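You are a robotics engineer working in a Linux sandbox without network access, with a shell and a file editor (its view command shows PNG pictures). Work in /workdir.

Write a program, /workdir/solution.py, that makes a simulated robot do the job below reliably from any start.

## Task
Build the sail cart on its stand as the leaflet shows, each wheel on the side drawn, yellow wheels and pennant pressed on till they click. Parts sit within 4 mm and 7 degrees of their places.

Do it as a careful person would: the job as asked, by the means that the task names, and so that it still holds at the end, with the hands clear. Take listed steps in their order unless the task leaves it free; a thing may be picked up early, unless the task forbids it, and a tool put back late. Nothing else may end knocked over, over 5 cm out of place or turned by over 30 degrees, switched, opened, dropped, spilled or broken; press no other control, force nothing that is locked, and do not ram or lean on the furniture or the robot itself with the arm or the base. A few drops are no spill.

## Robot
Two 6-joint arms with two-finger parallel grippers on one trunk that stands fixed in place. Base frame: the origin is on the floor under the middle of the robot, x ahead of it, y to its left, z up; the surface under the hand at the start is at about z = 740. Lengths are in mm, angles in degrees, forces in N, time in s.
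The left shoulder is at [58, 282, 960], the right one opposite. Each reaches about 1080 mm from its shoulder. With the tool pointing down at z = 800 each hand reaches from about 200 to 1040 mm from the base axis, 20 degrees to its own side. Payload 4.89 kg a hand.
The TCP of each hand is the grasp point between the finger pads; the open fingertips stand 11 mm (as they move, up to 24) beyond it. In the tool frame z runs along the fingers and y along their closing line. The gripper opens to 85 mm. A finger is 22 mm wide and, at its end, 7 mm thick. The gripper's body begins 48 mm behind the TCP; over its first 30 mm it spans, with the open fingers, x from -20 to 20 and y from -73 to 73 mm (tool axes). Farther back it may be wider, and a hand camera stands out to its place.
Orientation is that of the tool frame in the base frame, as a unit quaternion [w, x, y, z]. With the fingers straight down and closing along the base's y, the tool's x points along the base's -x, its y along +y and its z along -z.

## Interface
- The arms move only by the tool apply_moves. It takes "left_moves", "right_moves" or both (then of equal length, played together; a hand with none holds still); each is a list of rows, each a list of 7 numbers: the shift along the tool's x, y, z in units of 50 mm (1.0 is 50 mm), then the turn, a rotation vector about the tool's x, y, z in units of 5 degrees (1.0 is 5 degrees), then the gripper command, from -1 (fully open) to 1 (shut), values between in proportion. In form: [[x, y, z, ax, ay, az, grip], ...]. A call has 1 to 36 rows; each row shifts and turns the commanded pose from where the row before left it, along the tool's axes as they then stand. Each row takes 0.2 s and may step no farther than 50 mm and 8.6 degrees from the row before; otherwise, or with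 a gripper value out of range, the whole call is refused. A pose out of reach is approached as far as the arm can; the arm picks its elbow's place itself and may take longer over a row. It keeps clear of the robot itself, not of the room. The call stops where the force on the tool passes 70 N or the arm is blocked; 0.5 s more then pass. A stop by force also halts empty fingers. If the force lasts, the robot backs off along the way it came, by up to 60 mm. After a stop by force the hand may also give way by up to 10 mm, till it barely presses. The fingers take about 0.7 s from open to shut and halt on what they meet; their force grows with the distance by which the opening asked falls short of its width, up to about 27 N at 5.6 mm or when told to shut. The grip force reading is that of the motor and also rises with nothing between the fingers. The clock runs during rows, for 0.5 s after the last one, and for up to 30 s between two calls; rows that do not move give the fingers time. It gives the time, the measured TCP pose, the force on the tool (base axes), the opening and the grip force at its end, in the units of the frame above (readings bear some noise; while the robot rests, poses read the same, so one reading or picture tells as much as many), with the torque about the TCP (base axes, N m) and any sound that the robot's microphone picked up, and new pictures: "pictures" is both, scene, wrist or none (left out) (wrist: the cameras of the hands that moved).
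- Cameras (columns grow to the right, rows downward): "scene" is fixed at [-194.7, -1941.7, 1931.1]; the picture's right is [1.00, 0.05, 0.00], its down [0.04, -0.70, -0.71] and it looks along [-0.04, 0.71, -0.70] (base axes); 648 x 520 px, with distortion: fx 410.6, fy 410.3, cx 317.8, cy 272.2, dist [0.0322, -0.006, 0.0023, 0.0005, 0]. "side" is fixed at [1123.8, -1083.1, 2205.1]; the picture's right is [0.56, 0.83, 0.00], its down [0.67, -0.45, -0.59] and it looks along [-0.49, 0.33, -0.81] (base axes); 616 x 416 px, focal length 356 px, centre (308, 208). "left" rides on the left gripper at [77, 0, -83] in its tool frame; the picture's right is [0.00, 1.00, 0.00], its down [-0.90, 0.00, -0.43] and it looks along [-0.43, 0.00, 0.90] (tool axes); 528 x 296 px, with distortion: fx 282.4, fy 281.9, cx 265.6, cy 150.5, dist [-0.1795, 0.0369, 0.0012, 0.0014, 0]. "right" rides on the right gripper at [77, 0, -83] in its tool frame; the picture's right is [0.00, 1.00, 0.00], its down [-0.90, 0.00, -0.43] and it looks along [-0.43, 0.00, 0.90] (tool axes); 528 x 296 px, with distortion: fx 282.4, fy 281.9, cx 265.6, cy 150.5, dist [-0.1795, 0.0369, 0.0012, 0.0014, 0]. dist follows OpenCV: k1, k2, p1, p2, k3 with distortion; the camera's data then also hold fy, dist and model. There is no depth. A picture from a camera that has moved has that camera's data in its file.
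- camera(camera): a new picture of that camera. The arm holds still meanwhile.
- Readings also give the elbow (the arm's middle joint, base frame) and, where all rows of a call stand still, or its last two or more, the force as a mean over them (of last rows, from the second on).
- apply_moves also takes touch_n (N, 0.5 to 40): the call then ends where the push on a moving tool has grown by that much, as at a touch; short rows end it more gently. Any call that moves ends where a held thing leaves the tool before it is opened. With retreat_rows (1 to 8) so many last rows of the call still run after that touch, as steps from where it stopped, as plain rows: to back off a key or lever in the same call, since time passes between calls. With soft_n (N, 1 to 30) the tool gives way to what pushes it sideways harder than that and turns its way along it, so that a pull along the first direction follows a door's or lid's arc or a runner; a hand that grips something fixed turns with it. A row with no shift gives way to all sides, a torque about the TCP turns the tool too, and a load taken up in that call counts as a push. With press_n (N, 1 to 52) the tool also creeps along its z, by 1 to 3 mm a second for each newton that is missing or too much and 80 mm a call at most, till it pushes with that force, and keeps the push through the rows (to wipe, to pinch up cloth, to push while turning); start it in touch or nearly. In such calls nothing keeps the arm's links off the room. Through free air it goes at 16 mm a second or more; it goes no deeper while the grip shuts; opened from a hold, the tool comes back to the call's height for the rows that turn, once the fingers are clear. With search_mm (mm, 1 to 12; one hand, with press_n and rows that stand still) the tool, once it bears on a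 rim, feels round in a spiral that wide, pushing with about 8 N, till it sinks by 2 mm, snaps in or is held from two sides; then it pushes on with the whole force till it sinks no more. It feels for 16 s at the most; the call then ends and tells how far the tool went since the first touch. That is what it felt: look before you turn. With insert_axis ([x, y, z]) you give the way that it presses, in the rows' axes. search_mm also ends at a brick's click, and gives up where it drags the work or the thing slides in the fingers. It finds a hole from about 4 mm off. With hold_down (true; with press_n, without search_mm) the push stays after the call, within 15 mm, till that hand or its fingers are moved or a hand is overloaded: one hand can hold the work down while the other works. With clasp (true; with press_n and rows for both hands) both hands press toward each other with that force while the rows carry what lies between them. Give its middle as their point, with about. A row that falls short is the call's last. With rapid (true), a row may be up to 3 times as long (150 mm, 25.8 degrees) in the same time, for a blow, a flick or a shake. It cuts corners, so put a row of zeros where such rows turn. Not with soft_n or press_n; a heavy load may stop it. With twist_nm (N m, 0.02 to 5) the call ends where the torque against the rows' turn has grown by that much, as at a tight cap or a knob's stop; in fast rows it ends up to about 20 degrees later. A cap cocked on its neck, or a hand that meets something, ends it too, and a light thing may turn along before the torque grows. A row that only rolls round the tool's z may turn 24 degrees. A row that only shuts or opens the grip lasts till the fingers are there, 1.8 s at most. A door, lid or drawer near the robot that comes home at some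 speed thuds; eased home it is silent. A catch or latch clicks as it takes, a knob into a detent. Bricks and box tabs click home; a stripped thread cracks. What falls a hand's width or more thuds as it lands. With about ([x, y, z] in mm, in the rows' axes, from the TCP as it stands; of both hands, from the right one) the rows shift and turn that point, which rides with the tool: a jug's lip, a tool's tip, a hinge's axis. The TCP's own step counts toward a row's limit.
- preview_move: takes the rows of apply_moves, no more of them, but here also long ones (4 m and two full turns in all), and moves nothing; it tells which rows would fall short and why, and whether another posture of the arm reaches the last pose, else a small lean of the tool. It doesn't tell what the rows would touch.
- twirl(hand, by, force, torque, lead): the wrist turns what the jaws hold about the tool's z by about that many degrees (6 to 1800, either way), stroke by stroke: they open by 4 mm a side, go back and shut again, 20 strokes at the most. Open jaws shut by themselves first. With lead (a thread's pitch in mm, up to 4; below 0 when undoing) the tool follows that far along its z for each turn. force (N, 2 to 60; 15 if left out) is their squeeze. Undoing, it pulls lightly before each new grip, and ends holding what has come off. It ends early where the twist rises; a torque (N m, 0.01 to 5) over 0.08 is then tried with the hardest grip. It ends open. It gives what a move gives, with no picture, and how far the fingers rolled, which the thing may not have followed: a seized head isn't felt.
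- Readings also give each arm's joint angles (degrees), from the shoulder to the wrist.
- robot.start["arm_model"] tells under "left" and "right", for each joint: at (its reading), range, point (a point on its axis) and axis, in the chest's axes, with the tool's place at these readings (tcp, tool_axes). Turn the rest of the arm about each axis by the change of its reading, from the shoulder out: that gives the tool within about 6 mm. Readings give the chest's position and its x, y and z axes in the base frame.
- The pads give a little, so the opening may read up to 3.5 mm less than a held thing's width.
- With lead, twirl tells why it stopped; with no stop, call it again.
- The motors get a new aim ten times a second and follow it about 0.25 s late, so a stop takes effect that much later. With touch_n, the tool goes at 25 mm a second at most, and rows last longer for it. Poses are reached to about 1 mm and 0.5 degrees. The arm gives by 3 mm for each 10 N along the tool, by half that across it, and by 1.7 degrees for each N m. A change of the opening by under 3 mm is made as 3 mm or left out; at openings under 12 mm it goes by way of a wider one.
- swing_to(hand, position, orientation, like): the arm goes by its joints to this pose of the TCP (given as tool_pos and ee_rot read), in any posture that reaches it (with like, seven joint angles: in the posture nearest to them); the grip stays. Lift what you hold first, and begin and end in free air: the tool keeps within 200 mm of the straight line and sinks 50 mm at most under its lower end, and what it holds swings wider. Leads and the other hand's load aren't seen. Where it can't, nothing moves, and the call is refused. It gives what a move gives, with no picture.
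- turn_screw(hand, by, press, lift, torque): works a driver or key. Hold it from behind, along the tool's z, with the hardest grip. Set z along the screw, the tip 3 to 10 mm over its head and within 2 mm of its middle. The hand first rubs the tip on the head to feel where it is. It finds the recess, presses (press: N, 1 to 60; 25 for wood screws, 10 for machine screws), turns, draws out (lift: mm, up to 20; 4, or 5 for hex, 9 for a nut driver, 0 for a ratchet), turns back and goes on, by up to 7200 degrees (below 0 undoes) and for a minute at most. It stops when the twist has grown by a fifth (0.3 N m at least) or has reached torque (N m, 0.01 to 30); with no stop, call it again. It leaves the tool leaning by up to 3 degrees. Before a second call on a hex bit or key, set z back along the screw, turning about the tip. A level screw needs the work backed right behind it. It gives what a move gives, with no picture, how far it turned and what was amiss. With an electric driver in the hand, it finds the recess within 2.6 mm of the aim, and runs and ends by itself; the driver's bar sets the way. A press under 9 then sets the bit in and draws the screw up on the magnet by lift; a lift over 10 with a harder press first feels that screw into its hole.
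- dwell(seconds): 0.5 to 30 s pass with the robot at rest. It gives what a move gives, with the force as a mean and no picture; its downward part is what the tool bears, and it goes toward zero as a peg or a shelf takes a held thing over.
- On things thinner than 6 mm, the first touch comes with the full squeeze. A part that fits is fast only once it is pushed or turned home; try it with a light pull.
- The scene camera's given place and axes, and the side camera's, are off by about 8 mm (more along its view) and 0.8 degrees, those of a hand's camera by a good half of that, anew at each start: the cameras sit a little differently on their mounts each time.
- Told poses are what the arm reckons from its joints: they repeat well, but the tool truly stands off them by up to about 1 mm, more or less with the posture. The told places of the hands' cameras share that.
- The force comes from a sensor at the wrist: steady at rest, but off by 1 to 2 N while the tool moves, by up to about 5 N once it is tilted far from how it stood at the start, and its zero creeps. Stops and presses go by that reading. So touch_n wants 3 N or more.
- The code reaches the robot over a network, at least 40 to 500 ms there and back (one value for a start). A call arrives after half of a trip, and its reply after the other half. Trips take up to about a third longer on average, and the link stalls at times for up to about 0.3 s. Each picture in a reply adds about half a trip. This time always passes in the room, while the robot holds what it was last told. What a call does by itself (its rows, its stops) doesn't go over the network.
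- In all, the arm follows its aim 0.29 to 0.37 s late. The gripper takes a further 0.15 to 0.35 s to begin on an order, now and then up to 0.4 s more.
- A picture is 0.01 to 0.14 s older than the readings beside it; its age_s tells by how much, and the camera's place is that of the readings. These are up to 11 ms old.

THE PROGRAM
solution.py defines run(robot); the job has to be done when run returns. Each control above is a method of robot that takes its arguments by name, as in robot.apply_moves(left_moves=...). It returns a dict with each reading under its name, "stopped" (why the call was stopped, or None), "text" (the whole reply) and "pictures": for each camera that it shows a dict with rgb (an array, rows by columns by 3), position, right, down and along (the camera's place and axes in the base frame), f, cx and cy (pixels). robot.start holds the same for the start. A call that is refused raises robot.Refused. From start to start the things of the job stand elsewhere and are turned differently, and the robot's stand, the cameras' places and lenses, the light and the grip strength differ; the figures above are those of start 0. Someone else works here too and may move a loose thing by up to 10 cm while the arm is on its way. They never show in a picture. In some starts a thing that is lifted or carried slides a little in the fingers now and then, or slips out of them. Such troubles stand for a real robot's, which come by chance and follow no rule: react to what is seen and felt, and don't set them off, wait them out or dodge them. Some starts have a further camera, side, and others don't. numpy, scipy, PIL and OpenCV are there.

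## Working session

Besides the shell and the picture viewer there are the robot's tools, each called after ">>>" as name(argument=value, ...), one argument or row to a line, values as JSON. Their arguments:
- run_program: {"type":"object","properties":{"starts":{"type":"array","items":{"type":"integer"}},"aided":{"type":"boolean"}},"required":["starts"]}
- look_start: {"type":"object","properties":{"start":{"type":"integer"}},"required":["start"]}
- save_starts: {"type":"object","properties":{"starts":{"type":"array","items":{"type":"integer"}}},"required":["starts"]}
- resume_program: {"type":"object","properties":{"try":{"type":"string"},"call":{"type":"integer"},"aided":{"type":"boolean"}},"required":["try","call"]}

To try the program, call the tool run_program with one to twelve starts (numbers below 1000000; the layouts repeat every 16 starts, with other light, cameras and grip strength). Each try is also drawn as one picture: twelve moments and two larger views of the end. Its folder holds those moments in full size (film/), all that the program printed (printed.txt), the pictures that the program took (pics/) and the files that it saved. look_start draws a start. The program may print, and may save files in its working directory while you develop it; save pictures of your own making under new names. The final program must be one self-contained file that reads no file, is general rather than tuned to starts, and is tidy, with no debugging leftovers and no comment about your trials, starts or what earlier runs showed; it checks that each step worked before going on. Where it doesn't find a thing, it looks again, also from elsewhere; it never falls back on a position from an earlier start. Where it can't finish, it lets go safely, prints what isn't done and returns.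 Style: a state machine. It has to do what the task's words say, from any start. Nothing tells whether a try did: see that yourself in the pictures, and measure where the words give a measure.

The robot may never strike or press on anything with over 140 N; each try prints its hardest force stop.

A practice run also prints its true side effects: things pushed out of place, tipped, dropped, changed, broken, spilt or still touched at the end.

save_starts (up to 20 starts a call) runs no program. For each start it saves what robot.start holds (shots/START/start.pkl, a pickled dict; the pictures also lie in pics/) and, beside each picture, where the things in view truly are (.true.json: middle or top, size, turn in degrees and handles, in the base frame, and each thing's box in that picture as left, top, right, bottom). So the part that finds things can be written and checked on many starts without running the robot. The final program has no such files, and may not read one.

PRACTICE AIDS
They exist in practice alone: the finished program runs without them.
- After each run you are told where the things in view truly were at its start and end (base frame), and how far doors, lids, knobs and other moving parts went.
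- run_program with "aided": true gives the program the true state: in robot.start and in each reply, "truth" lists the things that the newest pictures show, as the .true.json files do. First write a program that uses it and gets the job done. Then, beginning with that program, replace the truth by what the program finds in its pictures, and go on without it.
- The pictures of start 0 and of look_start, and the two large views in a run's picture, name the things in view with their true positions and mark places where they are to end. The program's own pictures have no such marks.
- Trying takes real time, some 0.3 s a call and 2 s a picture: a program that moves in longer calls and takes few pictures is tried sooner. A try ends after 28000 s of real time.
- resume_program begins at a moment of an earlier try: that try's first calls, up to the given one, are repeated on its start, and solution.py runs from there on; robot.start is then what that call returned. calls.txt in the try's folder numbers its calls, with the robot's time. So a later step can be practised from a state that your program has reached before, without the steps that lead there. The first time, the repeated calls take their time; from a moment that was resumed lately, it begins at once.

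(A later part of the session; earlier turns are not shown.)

```bash
cd /workdir; cat src/5_world.py
```

```text
# ---------------------------------------------------------------- what is where, and the ways between

class Trouble(Exception):
    """A step went otherwise than planned; the state machine looks again and goes on from there."""


class Part:
    """A part, with its goal in the cart's frame and the part that it goes on, if any.

    Its place is in the frame of its carrier: the room, a hand or the cart.
    """

    def __init__(self, kind, goal, base=None):
        self.kind, self.goal, self.base = kind, goal, base
        self.carrier = self.place = self.last_seen = self.grasp = None
        self.clicked = self.done = False

    @property
    def pose(self):
        return self.place if self.carrier is None or self.place is None else self.carrier.pose @ self.place

    @property
    def centre(self):
        return apply(self.pose, self.kind.centre)

    @property
    def points(self):
        return apply(self.pose, self.kind.points)

    def put(self, T, carrier=None):
        self.carrier, self.place = carrier, T if carrier is None else inv(carrier.pose) @ T
        self.last_seen = self.centre

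    def lose(self):
        self.last_seen = self.last_seen if self.place is None else self.centre
        self.carrier = self.place = None


class Hand:
    """A hand: its measured pose, the pose and the grip it was last told, its camera, and where it backs off to in trouble."""

    def __init__(self, name, reading):
        self.name, self.camera, self.order, self.refuge = name, Camera(), -1., None
        self.home = pose((340, 400 * SIDE[name], 1200), DOWN)
        self.read(reading)
        self.aim = self.pose

    def read(self, reading):
        w, *xyz = reading[self.name + '_ee_rot']
        self.pose = pose(reading[self.name + '_tool_pos'] + self.camera.offset, Rotation.from_quat([*xyz, w]).as_matrix())
        self.opening, self.force = reading[self.name + '_opening'], np.array(reading[self.name + '_wrist_force'])

    def rows(self, poses):
        """The rows of apply_moves that lead through these poses."""
        steps = untwist(inv(np.array([self.aim, *poses[:-1]])) @ np.array(poses)) / (50, 50, 50, 5, 5, 5)
        return [[*step, self.order] for step in steps.tolist()]

    @property
    def shape(self):
        return gripper(round(np.clip(self.opening, 0, 85)))


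class Cart:
    """The chassis, which lies loose on its stand, and the stand's own pose."""

    def __init__(self, T):
        self.pose = self.stand = T


def line(A, B, count):
    """Poses from just after A to B, moving and turning evenly."""
    s = np.linspace(0, 1, count + 1)[1:]
    return pose(A[:3, 3] + np.outer(s, B[:3, 3] - A[:3, 3]), A[:3, :3] @ turn(rotvec(A[:3, :3].T @ B[:3, :3]), s))


def leg(hand, A, B, stride):
    """Rows from A to B, straight in position; a wide turn goes the way that the joints would take it."""
    joints = joints_for(hand.name, np.stack([A, B]))
    length, swing = norm(B[:3, 3] - A[:3, 3]), norm(rotvec(A[:3, :3].T @ B[:3, :3]))
    count = int(max(length / stride, swing / 7, np.abs(joints[1] - joints[0]).max() / 9)) + 1
    poses = line(A, B, count)
    while swing > 30 or abs(joints[1, 5] - joints[0, 5]) > 150:
        poses = line(A, B, count)
        poses[:-1, :3, :3] = arm_at(hand.name, np.linspace(*joints, count + 1)[1:-1])[0][:, :3, :3]
        if norm(untwist(inv(np.vstack([[A], poses[:-1]])) @ poses)[:, 3:]).max() < 8:
            break
        count += 2
    return poses


def upright(T, axis):
    """A pose's rotation, tilted so that its z lies along the axis."""
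    return turn_onto(T[:3, 2], axis) @ T[:3, :3]


def alike(kind, T, reference):
    """Of the poses in which a kind looks as it does at T, the one turned least from the reference."""
    options = T @ kind.spins
    T = options[np.einsum('nij,ij->n', options[:, :3, :3], reference[:3, :3]).argmax()]
    return pose(T[:3, 3], upright(reference, T[:3, 2])) if kind.is_round else T


def moved(T, shift):
    return pose(T[..., :3, 3] + shift, T[..., :3, :3])


def backed(T, distance):
    """Tool poses drawn back along the fingers."""
    return T @ pose(np.multiply.outer(distance, -Z))


def detours(hand, start, goal):
    """Yields lists of poses to go by on the way from the start to the goal, the lowest and simplest first."""
    def raised(T, rise):
        return moved(T, Z * max(min(start[2, 3], goal[2, 3]) + rise - T[2, 3], 0))

    yield []
    for rise in 25, 60, 100, 150, 210, 280:
        yield [raised(start, rise), raised(goal, rise)]
    out, back_in = [T if np.isinf(strain(hand.name, backed(T, 40))) else backed(T, 40) for T in (start, goal)]
    for rise in 0, 60, 150, 260:
        A, B = raised(out, rise), raised(back_in, rise)
        half = leg(hand, A, B, 20)
        for shift in (0, 0, 80), (-120, 0, 30), (-60, 130 * SIDE[hand.name], 60), (-220, 100 * SIDE[hand.name], 120):
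            yield [out, A, moved(half[len(half) // 2], shift), B, back_in]
        for middle in pose(A[:3, 3], B[:3, :3]), pose(B[:3, 3], A[:3, :3]), hand.home:
            yield [A, middle, B]
    chance = np.random.default_rng(0)
    for _ in range(25):
        A, B = [moved(T, chance.normal((-30, 0, 40), 50)) for T in (out, back_in)]
        if np.isfinite(strain(hand.name, np.stack([A, B]))).all():
            yield [out, A, B, back_in]


UNSEEN = Shape([Solid(box((-640, 640), (-210, 300), (-59, 64)))])
SIGHTS = np.array([turn(Z, around) @ turn(X, 180 - tilt) @ turn(Z, roll) for tilt in (0, 18, 33, 47, 60, 72, 82)
                   for around in np.arange(0, 360, 18 if tilt else 360) for roll in np.arange(0, 360, 24)])


class World:
    """The hands, the cart and the parts; tells what is in the way and plans paths and views."""

    def __init__(self, start):
        self.hands = self.left, self.right = [Hand(name, start) for name in SIDE]
        self.cart, self.surveyed, self.setbacks = None, False, 0
        axles, mast = [Part(AXLE, pose((x, -53.5, AXLE_Z), ACROSS)) for x in AXLE_X], Part(MAST, pose((MAST_X, 0, MAST_Z)))
        self.parts = axles + [Part(kind, axle.goal @ pose(z * Z), axle) for kind, z in ((BEAD, 82), (WHEEL, 94.5)) for axle in axles]
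        self.parts += [Part(SEAT, pose((SEAT_X, 0, 0))), Part(NOSE, pose((NOSE_X, 0, 0))), mast]
        self.parts += [Part(kind, mast.goal @ pose(z * Z), mast) for kind, z in ((SAIL, 47.5), (PENNANT, 169.5))]

    def target(self, part):
        """Where a part belongs, given where the cart and the part that it goes on now are."""
        if not part.base or part.base.carrier is not self.cart:
            return self.cart.pose @ part.goal
        T = part.base.pose @ inv(part.base.goal) @ part.goal
        if part.kind is not SAIL:
            T[:3, :3] = upright(self.cart.pose @ part.goal, T[:3, 2])
        return T

    def misfit(self, part):
        """How far a part is short of its target, how far beside the way to it, and by how much it is turned."""
        target = self.target(part)
        error = untwist(inv(target) @ alike(part.kind, part.pose, target))
        return -error[2] * np.sign(part.kind.travel), norm(error[:2]), norm(error[3:])

    def whim(self, shape):
        """Small random costs that grow with the setbacks, so that a plan that failed is not made again and again."""
        return 0.5 * min(self.setbacks, 4) * np.random.default_rng(self.setbacks).random(shape)

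    def other(self, hand):
        return self.right if hand is self.left else self.left

    def held(self, hand):
        return next((part for part in self.parts if part.carrier is hand), None)

    def loose(self):
        return [part for part in self.parts if part.carrier is None and part.place is not None]

    def things(self, *but):
        """The bodies that stand on the board, save the given parts (or the cart)."""
        found = [(shape, self.cart.stand) for shape in (HOLDERS, PINS, STAND, LABEL)]
        found += [(CHASSIS, self.cart.pose)] * (self.cart not in but)
        return found + [(part.kind.shape, part.pose) for part in self.parts if part.place is not None and part not in but]

    def obstacles(self, *but):
        room = [BOARD, TABLE, LEAFLET, WALL] + [UNSEEN] * (not self.surveyed)
        homes = [(part.kind.shape, self.cart.stand @ HOMES[part.kind]) for part in self.parts if part.kind in HOMES and part.last_seen is None]
        return [(shape, self.cart.stand) for shape in room] + homes + self.things(*but)

    def floors(self, place):
        """The heights of what a part near this place may rest on."""
        offset = np.abs(apply(inv(self.cart.stand), place))[:2]
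        inside, by_deck = np.min((420, 170) - offset), (offset < (130, 70)).all()
        return [BOARD_Z] * int(inside > -20) + [TABLE_Z] * int(inside < 20) + [DECK_Z] * int(by_deck)

    def room(self, hand, poses, shape, bodies, load=None, beside=()):
        """The least gap at each tool pose between the bodies and the gripper, its arm and its load, given as (shape, grip).

        beside lists where the other arm's gripper stands, as (shape, pose). The arms keep well clear of each other.
        """
        least = np.where(np.isfinite(strain(hand.name, poses)), 6., -9.)
        balls, radii = arm_balls(hand.name, poses)
        least = np.minimum(least, (gaps(balls, bodies, 80) - radii).min(1) - 6)
        for other in beside:
            theirs, their_radii = arm_balls(OTHER[hand.name], other[1])
            least = np.minimum(least, (norm(balls[:, :, None] - theirs) - radii[:, None] - their_radii).min((1, 2)) - 33)
            least = np.minimum(least, (gaps(balls, [other], 100) - radii).min(1) - 18)
            least = np.minimum(least, (gaps(apply(inv(poses), theirs), [(shape, np.eye(4))], 100) - their_radii).min(1) - 18)
        for mover, offset in [(shape, np.eye(4))] + [load] * bool(load):
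            left = least > -3
            least[left] = np.minimum(least[left], clearance(mover, poses[left] @ offset, [*bodies, *beside]))
        return least

    def can_follow(self, hand, path):
        return True

    def room_now(self, hand, poses):
        """The gaps for a hand as it is, with its load, and with the other arm where it stands."""
        part, other = self.held(hand), self.other(hand)
        return self.room(hand, poses, hand.shape, self.obstacles(part), part and (part.kind.shape, part.place), [(other.shape, other.pose)])

    def route(self, hand, goal, berth=5.):
        """Rows that take the hand to the goal, as low as may be, keeping this far from things; None if there is no way."""
        start, stride = hand.aim, 30 if self.held(hand) else 45
        ends, known = self.room_now(hand, np.stack([start, goal])), {}
        if ends[1] < 0:
            return None

        def free(poses):
            """Near its ends a path may be as tight as they are."""
            away = np.stack([norm(poses[:, :3, 3] - T[:3, 3]) + norm(rotvec(T[:3, :3].T @ poses[:, :3, :3])) for T in (start, goal)], 1)
            return (self.room_now(hand, poses) > np.minimum((ends + 0.06 * away).min(1) - 0.7, berth)).all()

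        def rows(A, B):
            key = A.tobytes() + B.tobytes()
            if key not in known:
                poses = leg(hand, A, B, stride)
                fine = np.vstack([line(a, b, 4) for a, b in zip([A, *poses], poses)])
                smooth = np.abs(np.diff(joints_for(hand.name, fine), axis=0)).max() < 10
                known[key] = [*poses, B] if smooth and free(poses) and free(fine) else None
            return known[key]

        ways = ([(A, B) for A, B in zip([start, *way], [*way, goal]) if not np.allclose(A, B)] for way in detours(hand, start, goal))
        paths = ([T for A, B in legs for T in rows(A, B)] for legs in ways if all(rows(A, B) for A, B in legs))
        return next((path for path in islice(paths, 4) if self.can_follow(hand, path)), None)

    def way_to_view(self, hand, points, subjects, wish, distances):
        """Rows to a pose from which the hand's camera sees the points; wish gives camera poses their cost."""
        mount, target = hand.camera.mount.value, (points.min(0) + points.max(0)) / 2
        views = np.vstack([pose(target - SIGHTS[:, :, 2] * distance, SIGHTS @ turn(X, -7)) for distance in distances])
        tools = views @ inv(mount)
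        travel = np.abs(joints_for(hand.name, tools) - joints_for(hand.name, hand.aim))
        cost = wish(views) + strain(hand.name, tools) + travel @ (1, 1, 1, 1, 1, 0.5) / 500 + self.whim(len(views))
        other = self.other(hand)
        bodies = [*self.things(*subjects), (other.shape, other.pose)]
        own = [(hand.shape, np.eye(4))] + [(part.kind.shape, part.place) for part in self.parts if part.carrier is hand]
        order = np.argsort(cost)[:np.isfinite(cost).sum()]
        blocked, ranked = {}, []
        for batch in np.array_split(order, len(order) // 100 + 1):
            if ranked and len(batch) and cost[batch[0]] > min(ranked)[0] and len(ranked) > 8:
                break
            for i in batch[self.room_now(hand, tools[batch]) > 5] if len(batch) else ():
                key = views[i, :3, 3].round().tobytes()
                if key not in blocked:
                    blocked[key] = hidden(views[i, :3, 3], points, bodies)
                local = apply(inv(views[i]), points)
                unseen = blocked[key] | (np.abs(local[:, :2]) > local[:, 2:] * (0.95, 0.5)).any(1)
                unseen |= hidden(mount[:3, 3], apply(mount, local), own)
                ranked.append((cost[i] + 6 * unseen.mean(), i))
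        for berth in 5, 1.5:
            for _, i in sorted(ranked)[:8]:
                path = self.route(hand, tools[i], berth)
                if path is not None:
                    return path


def novelty(target, pictures, axis=None):
    """A wish for views that tell most about the target's place (across the axis) beyond what the pictures tell."""
    def evidence(eyes):
        sight = unit(target - eyes)
        return (np.eye(3) - sight[..., None] * sight[..., None, :]) * (170 / norm(target - eyes))[..., None, None] ** 2

    def wish(views):
        eyes = views[:, :3, 3]
        repeats = sum(3 * np.exp(-(angle(eyes - target, picture.eye - target) / 20) ** 2) for picture in pictures)
        return 2 * np.log(np.trace(matters @ inv(known + evidence(eyes)), axis1=1, axis2=2)) + repeats

    known = sum((evidence(picture.eye) for picture in pictures), 0.08 * np.eye(3))
    matters = np.eye(3) if axis is None else np.eye(3) - 0.9 * np.outer(axis, axis)
    return wish
```

```bash
cd /workdir; cat src/6_grasp.py
```

```text
# ---------------------------------------------------------------- choosing grasps, hand-overs and places to put things

STANDOFF, HOVER, HAND_OVER_COST = 38., 9., 3.
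Choice = namedtuple('Choice', 'cost hand grasp tool')
HandOver = namedtuple('HandOver', 'cost giver taker tool place')


def lean(tools):
    return angle(tools[..., :3, 2], -Z)


def inward(part, target):
    """The way that a part goes in to its target."""
    return target[:3, 2] * np.sign(part.kind.travel)


def cheapest(choices):
    return min(choices, key=lambda choice: choice.cost, default=None)


def shortlist(choices, count):
    """The cheapest few choices of each family of grasps, for each hand."""
    families = {}
    for choice in sorted(choices, key=lambda choice: choice.cost):
        families.setdefault((choice.hand, choice.grasp.family), []).append(choice)
    return [choice for family in families.values() for choice in family[:count]]


def gap_between(giver, taker, relative, least):
    """The gap between two grippers, shut to these widths, as one comes to the relative poses and the other leaves."""
    gap = clearance(gripper(taker), relative, [(gripper(giver), np.eye(4))], 3)
    for back in 0, 14, STANDOFF:
        for mover, stayer, poses in (taker, giver, relative), (giver, taker, inv(relative)):
            ok = gap > least
            gap[ok] = np.minimum(gap[ok], clearance(gripper(spread(mover, 5)), backed(poses[ok], back), [(gripper(stayer), np.eye(4))], 3))
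    return gap


def pairings(kind, givers, takers, least):
    """Yields hand-overs, cheapest first, in which two grasps hold the part together with at least this gap."""
    pairs = [(a, b) for a in givers for b in takers if a.hand is not b.hand]
    if not pairs:
        return
    theirs = kind.spins @ np.array([b.grasp.tool for _, b in pairs])[:, None]
    relative = inv(np.array([a.grasp.tool for a, _ in pairs]))[:, None] @ theirs
    apart = angle(relative[..., :3, 2], Z)
    cost = np.array([a.cost + b.cost for a, b in pairs])[:, None] + HAND_OVER_COST + ((apart - 100) / 60) ** 2
    order = np.argsort(np.where(apart > 58, cost, np.inf), axis=None)[:min((apart > 58).sum(), 3000)]
    widths, waiting = np.array([(a.grasp.width, b.grasp.width) for a, b in pairs]), []
    for start in range(0, len(order), 150):
        i, spin = np.unravel_index(order[start:start + 150], cost.shape)
        waiting.sort(key=lambda found: found.cost)
        while waiting and waiting[0].cost <= cost[i[0], spin[0]]:
            yield waiting.pop(0)
        for both in np.unique(widths[i], axis=0):
            same = (widths[i] == both).all(1)
            for n, k, gap in zip(i[same], spin[same], gap_between(*map(int, both), relative[i[same], spin[same]], least)):
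                if gap > least:
                    waiting.append(HandOver(cost[n, k] + 0.3 * (3 - gap), *pairs[n], theirs[n, k], None))
    yield from sorted(waiting, key=lambda found: found.cost)


class Planner(World):
    """Finds how a part gets from where it is to its goal."""

    def choices(self, frames, grasps, hands, cost_of, gap_of):
        """For each hand and grasp, the cheapest tool pose over the part's frames that has room."""
        if not grasps:
            return []
        found, widths = [], np.array([grasp.width for grasp in grasps])
        tools = frames @ np.array([grasp.tool for grasp in grasps])[:, None]
        lowest = (tools[..., 2, :3] @ gripper(30).points.T).min(-1) + tools[..., 2, 3]
        for hand in hands:
            cost = np.where(lowest > TABLE_Z - 4, cost_of(tools) + strain(hand.name, tools), np.inf)
            cost += np.array([grasp.cost for grasp in grasps])[:, None] + self.whim(cost.shape)
            best = np.full(len(grasps), np.inf)
            for _ in range(min(len(frames), 7)):
                for width in np.unique(widths):
                    i = np.flatnonzero((widths == width) & (cost.min(1) < best - 0.2))
                    k = cost[i].argmin(1)
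                    for n, spin, gap in zip(i, k, gap_of(hand, tools[i, k], int(width)) if len(i) else ()):
                        total = cost[n, spin] + 0.5 * max(3 - gap, 0)
                        if gap > 0.6 and total < best[n]:
                            best[n] = total
                            found.append(Choice(total, hand, grasps[n], tools[n, spin]))
                        cost[n, (spin + np.array([-1, 1])) % len(frames)] += 0.4
                        cost[n, spin] = np.inf
        return list({(choice.hand, id(choice.grasp)): choice for choice in found}.values())

    def sweep(self, hand, stages, bodies, beside=None):
        """The least gap over stages of (tool poses, opening, gap to spare); unless told, the other hand is at rest."""
        least, beside = np.full(len(stages[0][0]), 6.), beside or [(gripper(85), self.other(hand).home)]
        for tools, opening, spare in stages:
            ok = least > 0
            if ok.any():
                least[ok] = np.minimum(least[ok], self.room(hand, tools[ok], gripper(opening), bodies, None, beside) - spare)
        return least

    @staticmethod
    def pick_stages(part, tools, width, opening):
        lift = 35 if part.kind in (MAST, SAIL) else 8
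        return [(tools, width, 0), (moved(tools, lift * Z), width, 0)] + [(backed(tools, d), opening, d / 20) for d in (0, 14, STANDOFF)]

    def fit_stages(self, part, tools, width, short):
        way, length = inward(part, self.target(part)), abs(part.kind.travel) + HOVER
        stages = [(moved(tools, -way * d), width, 0) for d in np.linspace(short, length, int(length / 25) + 2)]
        return stages + [(backed(moved(tools, -way * short), d), spread(width, 4), 0) for d in (0, 14, STANDOFF)]

    def picks(self, part, *ignored):
        """Choices for taking a loose part; the fingers open less wide where there is no room otherwise."""
        bodies = self.obstacles(part, *ignored)
        for room in 7, 3:
            found = self.choices(
                part.pose @ part.kind.spins[:24], [grasp._replace(opening=spread(grasp.width, room)) for grasp in part.kind.grasps],
                self.hands, lambda tools: (lean(tools) / 50) ** 2,
                lambda hand, tools, width: self.sweep(hand, self.pick_stages(part, tools, width, spread(width, room)), bodies))
            if found:
                break
        return found

    def fits(self, part, grasps, hands, short=0.):
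        """Choices for fitting the part by these grasps, up to so far short; those whose own camera sees the joint come cheaper."""
        target, bodies = self.target(part), self.obstacles(part)
        grasps = [grasp._replace(cost=grasp.cost + grasp.fit_cost) for grasp in grasps if grasp.fit_cost < NEVER]

        def cost_of(tools):
            local = apply(inv(tools @ CAMERA), apply(target, part.kind.mouth) + 4 * inward(part, target))
            framed = (np.abs(local[..., :2]) < local[..., 2:] * (0.9, 0.48)).all(-1)
            return (lean(tools) / 70) ** 2 + 0.8 * ~framed

        return self.choices(target @ part.kind.spins, grasps, hands, cost_of,
                            lambda hand, tools, width: self.sweep(hand, self.fit_stages(part, tools, width, short), bodies))

    def presses(self, hands, point, way, depth, part, beside):
        """Choices, cheapest first, for shut fingertips to push a part at this point, so deep."""
        frames = pose(point, turn_onto(Z, way) @ turn(Z, np.arange(0, 360, 15)))

        def gap_of(hand, tools, _):
            before = self.sweep(hand, [(moved(tools, -way * d), 0, -3) for d in (2, 14)], self.obstacles(), beside)
            return np.minimum(before, self.sweep(hand, [(moved(tools, way * depth), 0, 0)], self.obstacles(part), beside))

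        return sorted(self.choices(frames, PRESSES, hands, lambda tools: (lean(tools) / 60) ** 2, gap_of), key=lambda choice: choice.cost)

    def meeting(self, part, plan):
        """A pose for the part, low over free board or where it is now, at which the hand-over has room; or None."""
        _, giver, taker, tool, _ = plan
        spots = np.array([(x, y, z) for x in (-270, -210, -150, 150, 220) for y in (-70, -10, 50) for z in (45, 70, 100, 140, 190)], float)
        spots = np.vstack([spots, [(x, -110, z) for x in (-70, 0, 70) for z in (70, 100, 140, 190)]])
        turned = SIGHTS[::2] @ giver.grasp.tool[:3, :3].T
        places = apply(self.cart.stand, spots - 48 * Z)
        detour = norm(places - part.centre) + norm(places - self.target(part)[:3, 3])
        spot_cost = spots[:, 2] / 60 + np.maximum(-spots[:, 1], 0) / 80 + (detour - detour.min()) / 400
        turn_cost = (angle(SIGHTS[::2, :, 2], -Z) / 80) ** 4 + (angle(turned @ tool[:3, 2], -Z) / 80) ** 4
        turned, turn_cost = turned[turn_cost < 3], turn_cost[turn_cost < 3]
        poses = pose(places[:, None] - turned @ part.kind.centre, turned).reshape(-1, 4, 4)
        cost = (spot_cost[:, None] + turn_cost).ravel() + self.whim(len(poses))
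        if part.carrier is giver.hand:
            poses, cost = np.vstack([poses, [part.pose]]), np.append(cost, 0)
        A, B = poses @ giver.grasp.tool, poses @ tool
        cost += strain(giver.hand.name, A) + strain(taker.hand.name, B)
        order, bodies = np.argsort(cost)[:min(np.isfinite(cost).sum(), 1500)], self.obstacles(part)
        for start in range(0, len(order), 100):
            i = order[start:start + 100]
            for hand, tools, width in (giver.hand, A, giver.grasp.width), (taker.hand, B, taker.grasp.width):
                i = i[self.sweep(hand, [(backed(tools[i], d), spread(width), 0) for d in (0, STANDOFF)], bodies) > 5.9]
            for n in i[clearance(part.kind.shape, poses[i], bodies, 20) > 15][:12]:
                tools, beside = backed(B[n], np.array([12, STANDOFF])), [(gripper(giver.grasp.width), A[n])]
                if self.room(taker.hand, tools, gripper(taker.grasp.width), [], None, beside).min() > -0.5:
                    return poses[n]

    def hand_over_plan(self, part, givers, takers, limit=np.inf):
        """The cheapest hand-over that has a meeting place and costs less than the limit; or None."""
        for plan in islice(pairings(part.kind, givers, takers, -0.5 if part.carrier in self.hands else 1.2), 6):
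            place = self.meeting(part, plan) if plan.cost < limit else None
            if place is not None:
                return plan._replace(place=place)

    def chain(self, part, starts, direct, finishes):
        """Of the starts, the one to take, and the hand-over that follows it, if any; None if none leads to the goal."""
        starts, finishes, start = shortlist(starts, 4), shortlist(finishes, 3), cheapest(direct)
        plan = self.hand_over_plan(part, starts, finishes, start.cost if start else np.inf)
        if plan or start:
            return (plan.giver, plan) if plan else (start, None)
        relays = [Choice(grasp.cost + abs(np.sin(2 * np.arccos(np.clip(grasp.tool[2, 2], -1, 1)))), self.other(hand), grasp, None)
                  for grasp in part.kind.grasps for hand in {finish.hand for finish in finishes}]
        relays = [(relay, next(pairings(part.kind, [relay], finishes, 1.2), None)) for relay in shortlist(relays, 4)]
        plan = self.hand_over_plan(part, starts, [relay._replace(cost=onward.cost) for relay, onward in relays if onward])
        return plan and (plan.giver, plan)

    def plan_pick(self, part, *ignored):
        """The pick that begins the cheapest way to the part's goal; None if there is none."""
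        starts, finishes = self.picks(part, *ignored), self.fits(part, part.kind.grasps, self.hands)
        costs = {(choice.hand, choice.grasp.tool.tobytes()): choice.cost for choice in finishes}
        direct = [start._replace(cost=start.cost + costs[key]) for start in starts
                  for key in [(start.hand, start.grasp.tool.tobytes())] if key in costs]
        found = starts and finishes and self.chain(part, starts, direct, finishes)
        return found[0] if found else None

    def plan_carry(self, part):
        """For a held part, the choice to fit it by and no hand-over, or its grasp and the next hand-over; or None."""
        hand, grasp = part.carrier, part.grasp._replace(tool=inv(part.place))
        direct = self.fits(part, [grasp], [hand]) or part.kind is BEAD and self.fits(part, [grasp], [hand], 7)
        if direct:
            return direct[0], None
        return self.chain(part, [Choice(0, hand, grasp, hand.pose)], [], self.fits(part, part.kind.grasps, self.hands))

    def parking(self, part, zones):
        """The best way to set a held part down on free board outside the zones, upright if it can be; None if there is none."""
        hand, kind, grasp = part.carrier, part.kind, part.grasp._replace(tool=inv(part.place))
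        bodies, spots = self.obstacles(part), apply(self.cart.stand, np.mgrid[-390:391:20, -130:131:20, -48:-47].reshape(3, -1).T)
        space = gaps(spots + 4 * Z, [*self.things(part), *zones], 120) - min(kind.shape.radius, 45)
        cost = norm(spots - part.centre) / 200 + np.maximum(45 - space, 0) / 10 + np.where(space > 8, 0, np.inf)
        ups = [*kind.rests[kind in (MAST, SAIL):]]
        ups = [turn(Z, around) @ up for up in ups for around in (range(0, 360, 15) if kind.is_round and abs(up[2]) < 0.99 else [0])]
        turned = np.vstack([turn(Z, np.arange(0, 360, 15)) @ turn_onto(up, Z) for up in ups])
        rise = ((kind.centre - kind.shape.points) @ turned[:, 2].T).max(0) + 0.8
        for spot in spots[np.argsort(cost)[:min(np.isfinite(cost).sum(), 60):4]]:
            frames = pose(spot + np.outer(rise, Z) - turned @ kind.centre, turned)
            tools = frames @ grasp.tool
            cost = (lean(tools) / 50) ** 2 + strain(hand.name, tools) + 2 * (turned[:, 2, 2] < 0.9) + angle(tools[:, :3, 0], hand.aim[:3, 0]) / 180
            i = np.argsort(cost)[:min(np.isfinite(cost).sum(), 60)]
            i = i[self.sweep(hand, self.pick_stages(part, tools[i], grasp.width, spread(grasp.width, 4)), bodies) > 0]
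            i = i[clearance(kind.shape, moved(frames[i], 3 * Z), [*self.things(part), *zones]) > 2]
            if len(i):
                return tools[i[0]]
```

```bash
cd /workdir; cat src/7_rig.py
```

```text
# ---------------------------------------------------------------- moving and looking

class Rig(Planner):
    """The robot in its world: plays paths, works the fingers, takes pictures and keeps track of the parts."""

    def __init__(self, robot):
        super().__init__(robot.start)
        self.robot, self.heard = robot, ''

    def call(self, paths, **options):
        """One call of apply_moves that takes the hands through these poses; gives the reply."""
        reply = self.robot.apply_moves(**{hand.name + '_moves': hand.rows(poses) for hand, poses in paths.items()}, **options)
        for hand in self.hands:
            hand.read(reply)
            if hand in paths:
                hand.aim = hand.pose if reply['stopped'] or 'press_n' in options else paths[hand][-1]
        self.heard += str(reply.get('heard'))
        for hand in self.hands:
            part, why = self.held(hand), reply['stopped'] or ''
            if part and (hand.opening < 0.3 * part.grasp.width or 'left the tool' in why and hand.name + ' hand' in why):
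                part.lose()
                raise Trouble(f'the {part.kind.name} left the fingers')
        return reply

    def can_follow(self, hand, path):
        """Asks the robot whether the arm can keep to a path."""
        rows = path and hand.rows(path[::-1][::len(path) // 36 + 1][::-1])
        return not rows or 'short by' not in self.robot.preview_move(**{hand.name + '_moves': rows})['text']

    def play(self, hand, poses):
        """Moves the hand through poses in free air; half of what it ends off by is made up for in the next move."""
        poses = [*poses, poses[-1]] if len(poses) else []
        for i in range(0, len(poses), 36):
            stopped = self.call({hand: poses[i:i + 36]})['stopped']
            if stopped:
                raise Trouble(stopped)
        off = norm((hand.pose - hand.aim)[:3, 3])
        hand.aim = hand.pose if off > 3 else line(hand.aim, hand.pose, 2)[0]
        if off > 8:
            raise Trouble(f'the {hand.name} hand fell short')

    def slide(self, hand, goal, stride=15.):
        """Moves the hand straight to the goal."""
        self.play(hand, leg(hand, hand.aim, goal, stride))

    def reach(self, hand, goal):
        """Takes the hand to the goal through free air; tells whether there was a way."""
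        path = self.route(hand, goal)
        path = self.route(hand, goal, 1.5) if path is None else path
        if path is not None:
            hand.refuge = None
            self.play(hand, path)
        return path is not None

    def go_home(self, hand):
        """Takes the hand to its resting place, or as far towards it as it can get."""
        for _ in range(3):
            if norm(hand.aim[:3, 3] - hand.home[:3, 3]) < 5 or self.reach(hand, hand.home):
                return
            shifts = [40 * Z - 60 * X, 80 * Z, 80 * SIDE[hand.name] * Y, -40 * hand.aim[:3, 2], -40 * X, 25 * Z]
            if not any(self.reach(hand, moved(hand.aim, shift)) for shift in shifts):
                return

    def travel(self, hand, goal):
        """Takes the hand to the goal; if there is no way, the hands draw back first."""
        other = self.other(hand)
        if not self.reach(hand, goal):
            self.go_home(hand)
            if not self.held(other):
                self.go_home(other)
            if not self.reach(hand, goal):
                raise Trouble(f'no free way for the {hand.name} hand')

    def fingers(self, hand, opening):
        order = float(np.clip(1 - 2 * opening / 85, -1, 1))
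        if order != hand.order:
            hand.order = order
            self.call({hand: [hand.aim]})

    def ready(self, hand, opening):
        """Sets an empty hand's opening where the fingers have room for it."""
        other = self.other(hand)
        for width in np.linspace(np.clip(hand.opening, 0, 85), opening, 4)[1:]:
            if clearance(gripper(round(width)), hand.pose[None], [*self.obstacles(), (other.shape, other.pose)])[0] < 2:
                self.go_home(hand)
        self.fingers(hand, opening)

    def snap(self, hand, data=None):
        data = data or self.robot.camera(camera=hand.name)['pictures'][hand.name]
        return Picture(data, hand.camera, [(h.shape, h.pose) for h in self.hands])

    def look(self, hand, points, subjects, wish, distances=(160, 200, 260)):
        """A picture of the points from the best place that the hand can get to; None if there is none."""
        path = self.way_to_view(hand, points, subjects, wish, distances)
        if path is not None:
            hand.refuge = None
            self.play(hand, path)
            return self.snap(hand)

    def find_cart(self, pictures):
        """The chassis' pose from pictures of cameras not yet calibrated; None if it isn't in them."""
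        best, found = 0.6, None
        for picture in pictures:
            for pixel, area, _ in sorted(blobs(picture, 'wood', 0), key=lambda blob: -blob[1])[:3]:
                place = picture.on_level(pixel, DECK_Z - 10)
                if area * (norm(place - picture.eye) / picture.f) ** 2 > 2500:
                    windows = [Window(picture, CART, place, 60, [])]
                    for T in candidates(CART, windows, place, attitudes(CART, [Z]), BOARD_Z, 3):
                        merit, T = refine(CART, [picture], windows, T, (15, 15, 3, 1, 1, 10), [])
                        if merit > best:
                            best, found = merit, pose((*T[:2, 3], DECK_Z), turn(Z, rotvec(T[:3, :3])[2]))
        return found

    def calibrate(self, hand):
        """Views the chassis from all sides, and fits its pose, the camera's mount and its colour cast."""
        def variety(views):
            alike = [np.einsum('nij,ij->n', views[:, :3, :3], picture.view[:3, :3]) for picture in pictures]
            return np.max(alike, 0) + np.abs(views[:, 2, 2] + 0.7) if pictures else 6 * views[:, 2, 2]

        self.go_home(self.other(hand))
        pictures, T = [], self.cart.stand
        while len(pictures) < 5:
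            picture = self.look(hand, apply(T, CHASSIS.cloud[::90]), [self.cart], variety, (190, 230))
            T = T if pictures or picture is None else self.find_cart([picture])
            if picture is None or T is None:
                raise Trouble('the chassis cannot be viewed')
            pictures.append(picture)
            cart = Unknown(pose((*T[:2, 3], DECK_Z), T[:3, :3]), (8, 8, 0.6, 0.15, 0.15, 2))
            share = fit(pictures, [(CHASSIS_ON_STAND, cart)], (), (14, 10, 6, 4, 2.5, 1.5, 1.5), True)[0]
            T = cart.value
        if share < 0.6:
            raise Trouble('the camera could not be calibrated')
        board = apply(T, np.mgrid[-200:200:12, -130:130:12, -48:-47].reshape(3, -1).T)
        colours = [p.rgb[tuple(p.project(board[p.shows(board, self.things(), 8)]).astype(int).T[::-1])] for p in pictures]
        hand.camera.gain = hand.camera.gain * BOARD_RGB / np.median(np.vstack(colours), 0)
        return T

    def agree_on_cart(self, poses):
        """Sets the cart midway between where the two arms reckon it, and notes how far off each is."""
        middle = line(*poses, 2)[0]
        self.cart = Cart(pose((*middle[:2, 3], DECK_Z), turn(Z, rotvec(middle[:3, :3])[2])))
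        for hand, T in zip(self.hands, poses):
            shift = self.cart.pose[:3, 3] - T[:3, 3]
            hand.camera.offset, hand.pose, hand.aim = hand.camera.offset + shift, moved(hand.pose, shift), moved(hand.aim, shift)

    def nearer_hand(self, place):
        return min(self.hands, key=lambda hand: norm(place - shoulder(hand.name)))

    def overviews(self, spots, slant=-Z):
        """Wide pictures of the table round spots in the stand's frame, each by the nearer hand."""
        pictures = []
        for spot in spots:
            points = apply(self.cart.stand, np.mgrid[-200:201:100, -60:61:60, -48:-47].reshape(3, -1).T + (*spot, 0))
            hand = self.nearer_hand(points.mean(0))
            self.go_home(self.other(hand))
            self.ready(hand, 85)
            pictures.append(self.look(hand, points, [self.cart, *self.parts], lambda views: angle(views[:, :3, 2], slant) / 15, (290,)))
        return [picture for picture in pictures if picture]

    def best_pictures(self, kind, place, pictures, bodies):
        """Up to three of the pictures that show a place well and from different sides."""
        points = place + box(*[(-1, 1)] * 3) * min(kind.shape.radius / 2, 20) * (1, 1, 0.3)
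        shares = {picture: picture.shows(points, bodies).mean() for picture in pictures}
        chosen, pictures = [], [picture for picture in pictures if shares[picture] > 0.4]
        while pictures and len(chosen) < 3:
            wish = novelty(place, chosen)
            chosen.append(min(pictures, key=lambda picture: wish(picture.view[None])[0] - 3 * shares[picture]))
            pictures.remove(chosen[-1])
        return chosen

    def sightings(self, kind, pictures):
        """Places on the table where the pictures show a kind's colour that nothing known explains, the likeliest first."""
        usual = sum(solid.volume for solid in kind.shape.solids if solid.colour == kind.colour) ** (2 / 3) * 1.5
        usual, places, things = {SAIL: 3000, BEAD: 130}.get(kind, usual), [], self.things()
        for picture in pictures:
            explained = picture.cover(things, lambda solid, _: solid.colour in (kind.colour, 'wood', 'timber', 'brown', None))
            for pixel, area, length in blobs(picture, kind.colour, cv2.dilate(explained, np.ones((5, 5)))):
                place = picture.on_level(pixel, BOARD_Z + 8)
                scale, slant = norm(place - picture.eye) / picture.f, picture.ray(pixel) @ picture.view[:3, 2]
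                size = area * scale ** 2 * slant ** 3 / usual
                near = gaps(place, [(TABLE, self.cart.stand)], 30) < 22 and gaps(place + 25 * Z, [(LEAFLET, self.cart.stand)]) > 0
                if near and 0.15 < size < 4 and length * scale * slant ** 2 < 2.2 * kind.shape.radius:
                    places.append((place, 1 / (1 + np.log(size) ** 2)))
        groups = []
        while places:
            close = [[(q, w) for q, w in places if norm(p - q) < 5 + kind.shape.radius / 2] for p, _ in places]
            members, weights = zip(*max(close, key=lambda group: sum(w for _, w in group)))
            middle = np.average(members, 0, weights)
            chances = sum(picture.shows(middle[None], things)[0] for picture in pictures)
            groups.append((sum(weights) / (chances + 1), middle))
            places = [(p, w) for p, w in places if not any(p is q for q in members)]
        return [middle for _, middle in sorted(groups, key=lambda group: -group[0])]

    def identify(self, pictures):
        """Finds the missing parts in the pictures, as far as they show."""
        for kind, home in HOMES.items():
            part, T = next(part for part in self.parts if part.kind is kind), self.cart.stand @ home
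            chosen = self.best_pictures(kind, apply(T, kind.centre), pictures, self.things()) if part.place is None else []
            if chosen:
                windows = [Window(picture, kind, apply(T, kind.centre), 10, self.things()) for picture in chosen]
                merit, T = refine(kind, chosen, windows, T, (3, 3, 1, 2, 2, 6), self.things())
                if merit > 0.6:
                    part.put(T)
        for kind in SAIL, AXLE, WHEEL, SEAT, NOSE, MAST, PENNANT, BEAD:
            missing = [part for part in self.parts if part.kind is kind and part.place is None]
            for part, T in zip(missing, self.finds(kind, pictures, 0.6)):
                part.put(T)

    def finds(self, kind, pictures, least):
        """Yields poses of at least this merit at which the pictures show a part of this kind that isn't known yet."""
        for place in self.sightings(kind, pictures)[:8]:
            chosen = self.best_pictures(kind, place, pictures, self.things())
            if chosen:
                merit, T = recognise(kind, chosen, place, self.things(), self.floors(place))
                if merit > least and (least < 0.5 or clearance(kind.shape, T[None], self.things())[0] > -3):
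                    yield T

    def view_part(self, hand, part, pictures, axis=None):
        """A close picture of a part from a side that the pictures leave in doubt, in a list; empty if there is none."""
        distances = np.array([160, 200, 260]) + max(part.kind.shape.radius - 45, 0) * 2
        picture = self.look(hand, part.points, [part], novelty(part.centre, pictures, axis), distances)
        return [picture] if picture else []

    def spread_of(self, part):
        """How far a part may be from where it is thought to be, and the axes in which that is told."""
        if part.carrier in self.hands:
            return (4, 0.5, 4, 1, 10, 1), part.carrier.pose[:3, :3]
        if part.carrier is self.cart:
            return (2, 2, 3, 2, 2, 3), part.pose[:3, :3]
        resting = angle(part.kind.rests, part.pose[2, :3]).min() < 3 or part.kind.is_round and abs(part.pose[2, 2]) < 0.05
        return ((4, 4, 0.6, 0.5, 0.5, 8) if resting else (4, 4, 3, 5, 5, 8)), np.eye(3)

    def sight(self, part, pictures):
        """Corrects a part's pose from the pictures, unless they don't show it there; tells whether they do."""
        kind, bodies, (spread, axes) = part.kind, self.things(part), self.spread_of(part)
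        merit, T = relocate(kind, pictures, part.pose, spread, bodies, axes)
        shaded = kind is BEAD and part.carrier is not None
        if merit < 0.66 and not shaded and not part.done:
            rival, other = recognise(kind, pictures, part.centre, bodies, [] if part.carrier else self.floors(part.centre))
            merit, T = (rival, other) if rival > merit + 0.08 else (merit, T)
        seen = merit > (0.45 if shaded else 0.55)
        if seen:
            part.put(alike(kind, T, part.pose), part.carrier)
        return seen

    def still_there(self, part, picture):
        """Whether a new picture leaves it possible that the part is where it was."""
        bodies = self.things(part)
        windows = [Window(picture, part.kind, part.centre, 15, bodies)] * (part.kind is not BEAD)
        return (picture.shows(part.points, bodies).mean() < 0.3
                or refine(part.kind, [picture], windows, part.pose, (0.5,) * 6, bodies)[0] > 0.42)

    def measure(self, pictures, part):
        """Corrects the poses of the chassis and of a fitted part, or a held one and what it goes on; tells whether it shows."""
        base = part.base if part.carrier in self.hands else None
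        cart = Unknown(self.cart.pose, (4, 1, 0.6, 1.5, 1.5, 1.5))
        if fit(pictures, [(CHASSIS, cart)], self.things(self.cart), (12, 8, 5, 3, 2, 1.5))[0] > 0.4:
            self.cart.pose = cart.value
        if part.kind is PENNANT:
            mast, sail = self.parts[-3:-1]
            self.sight(sail, pictures)
            mast.put(sail.pose @ inv(sail.goal) @ mast.goal, self.cart)
        elif base or part.kind is SAIL:
            self.sight(part.base, pictures)
        if not self.sight(part, pictures):
            return False
        parts, unknowns = [part] + [base] * bool(base), [Unknown(self.cart.pose, (1, 1, 0.6, 0.5, 0.5, 0.5))]
        for each in parts:
            spread, axes = self.spread_of(each)
            unknowns.append(Unknown(each.pose, np.minimum(spread, 0.5 if each.done else 10), pose(each.centre, axes)))
        shapes = [CHASSIS] + [each.kind.shape for each in parts]
        fit(pictures, list(zip(shapes, unknowns)), self.things(self.cart, *parts), (3, 2, 1.5, 1.5))
        self.cart.pose = unknowns[0].value
        for each, unknown in zip(parts, unknowns[1:]):
            each.put(unknown.value, each.carrier)
        return True

    def feel(self, hand, goal, force, stride):
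        """Moves the hand straight to the goal till it meets this force; tells whether it did."""
        count = int(np.clip(norm(goal[:3, 3] - hand.aim[:3, 3]) / stride, 1, 34))
        return bool(self.call({hand: [*line(hand.aim, goal, count), goal]}, touch_n=force)['stopped'])

    def settle(self, hand, goal, way):
        """Brings the hand onto the goal to a fraction of a millimetre across the way, by short steps along it."""
        for gap in 3.6, 2.4, 1.2, 0, 1.2, 0, 1.2, 0:
            self.slide(hand, moved(goal, -gap * way))
            if not gap and norm(np.cross(way, (goal - hand.pose)[:3, 3])) < 0.25:
                break
```

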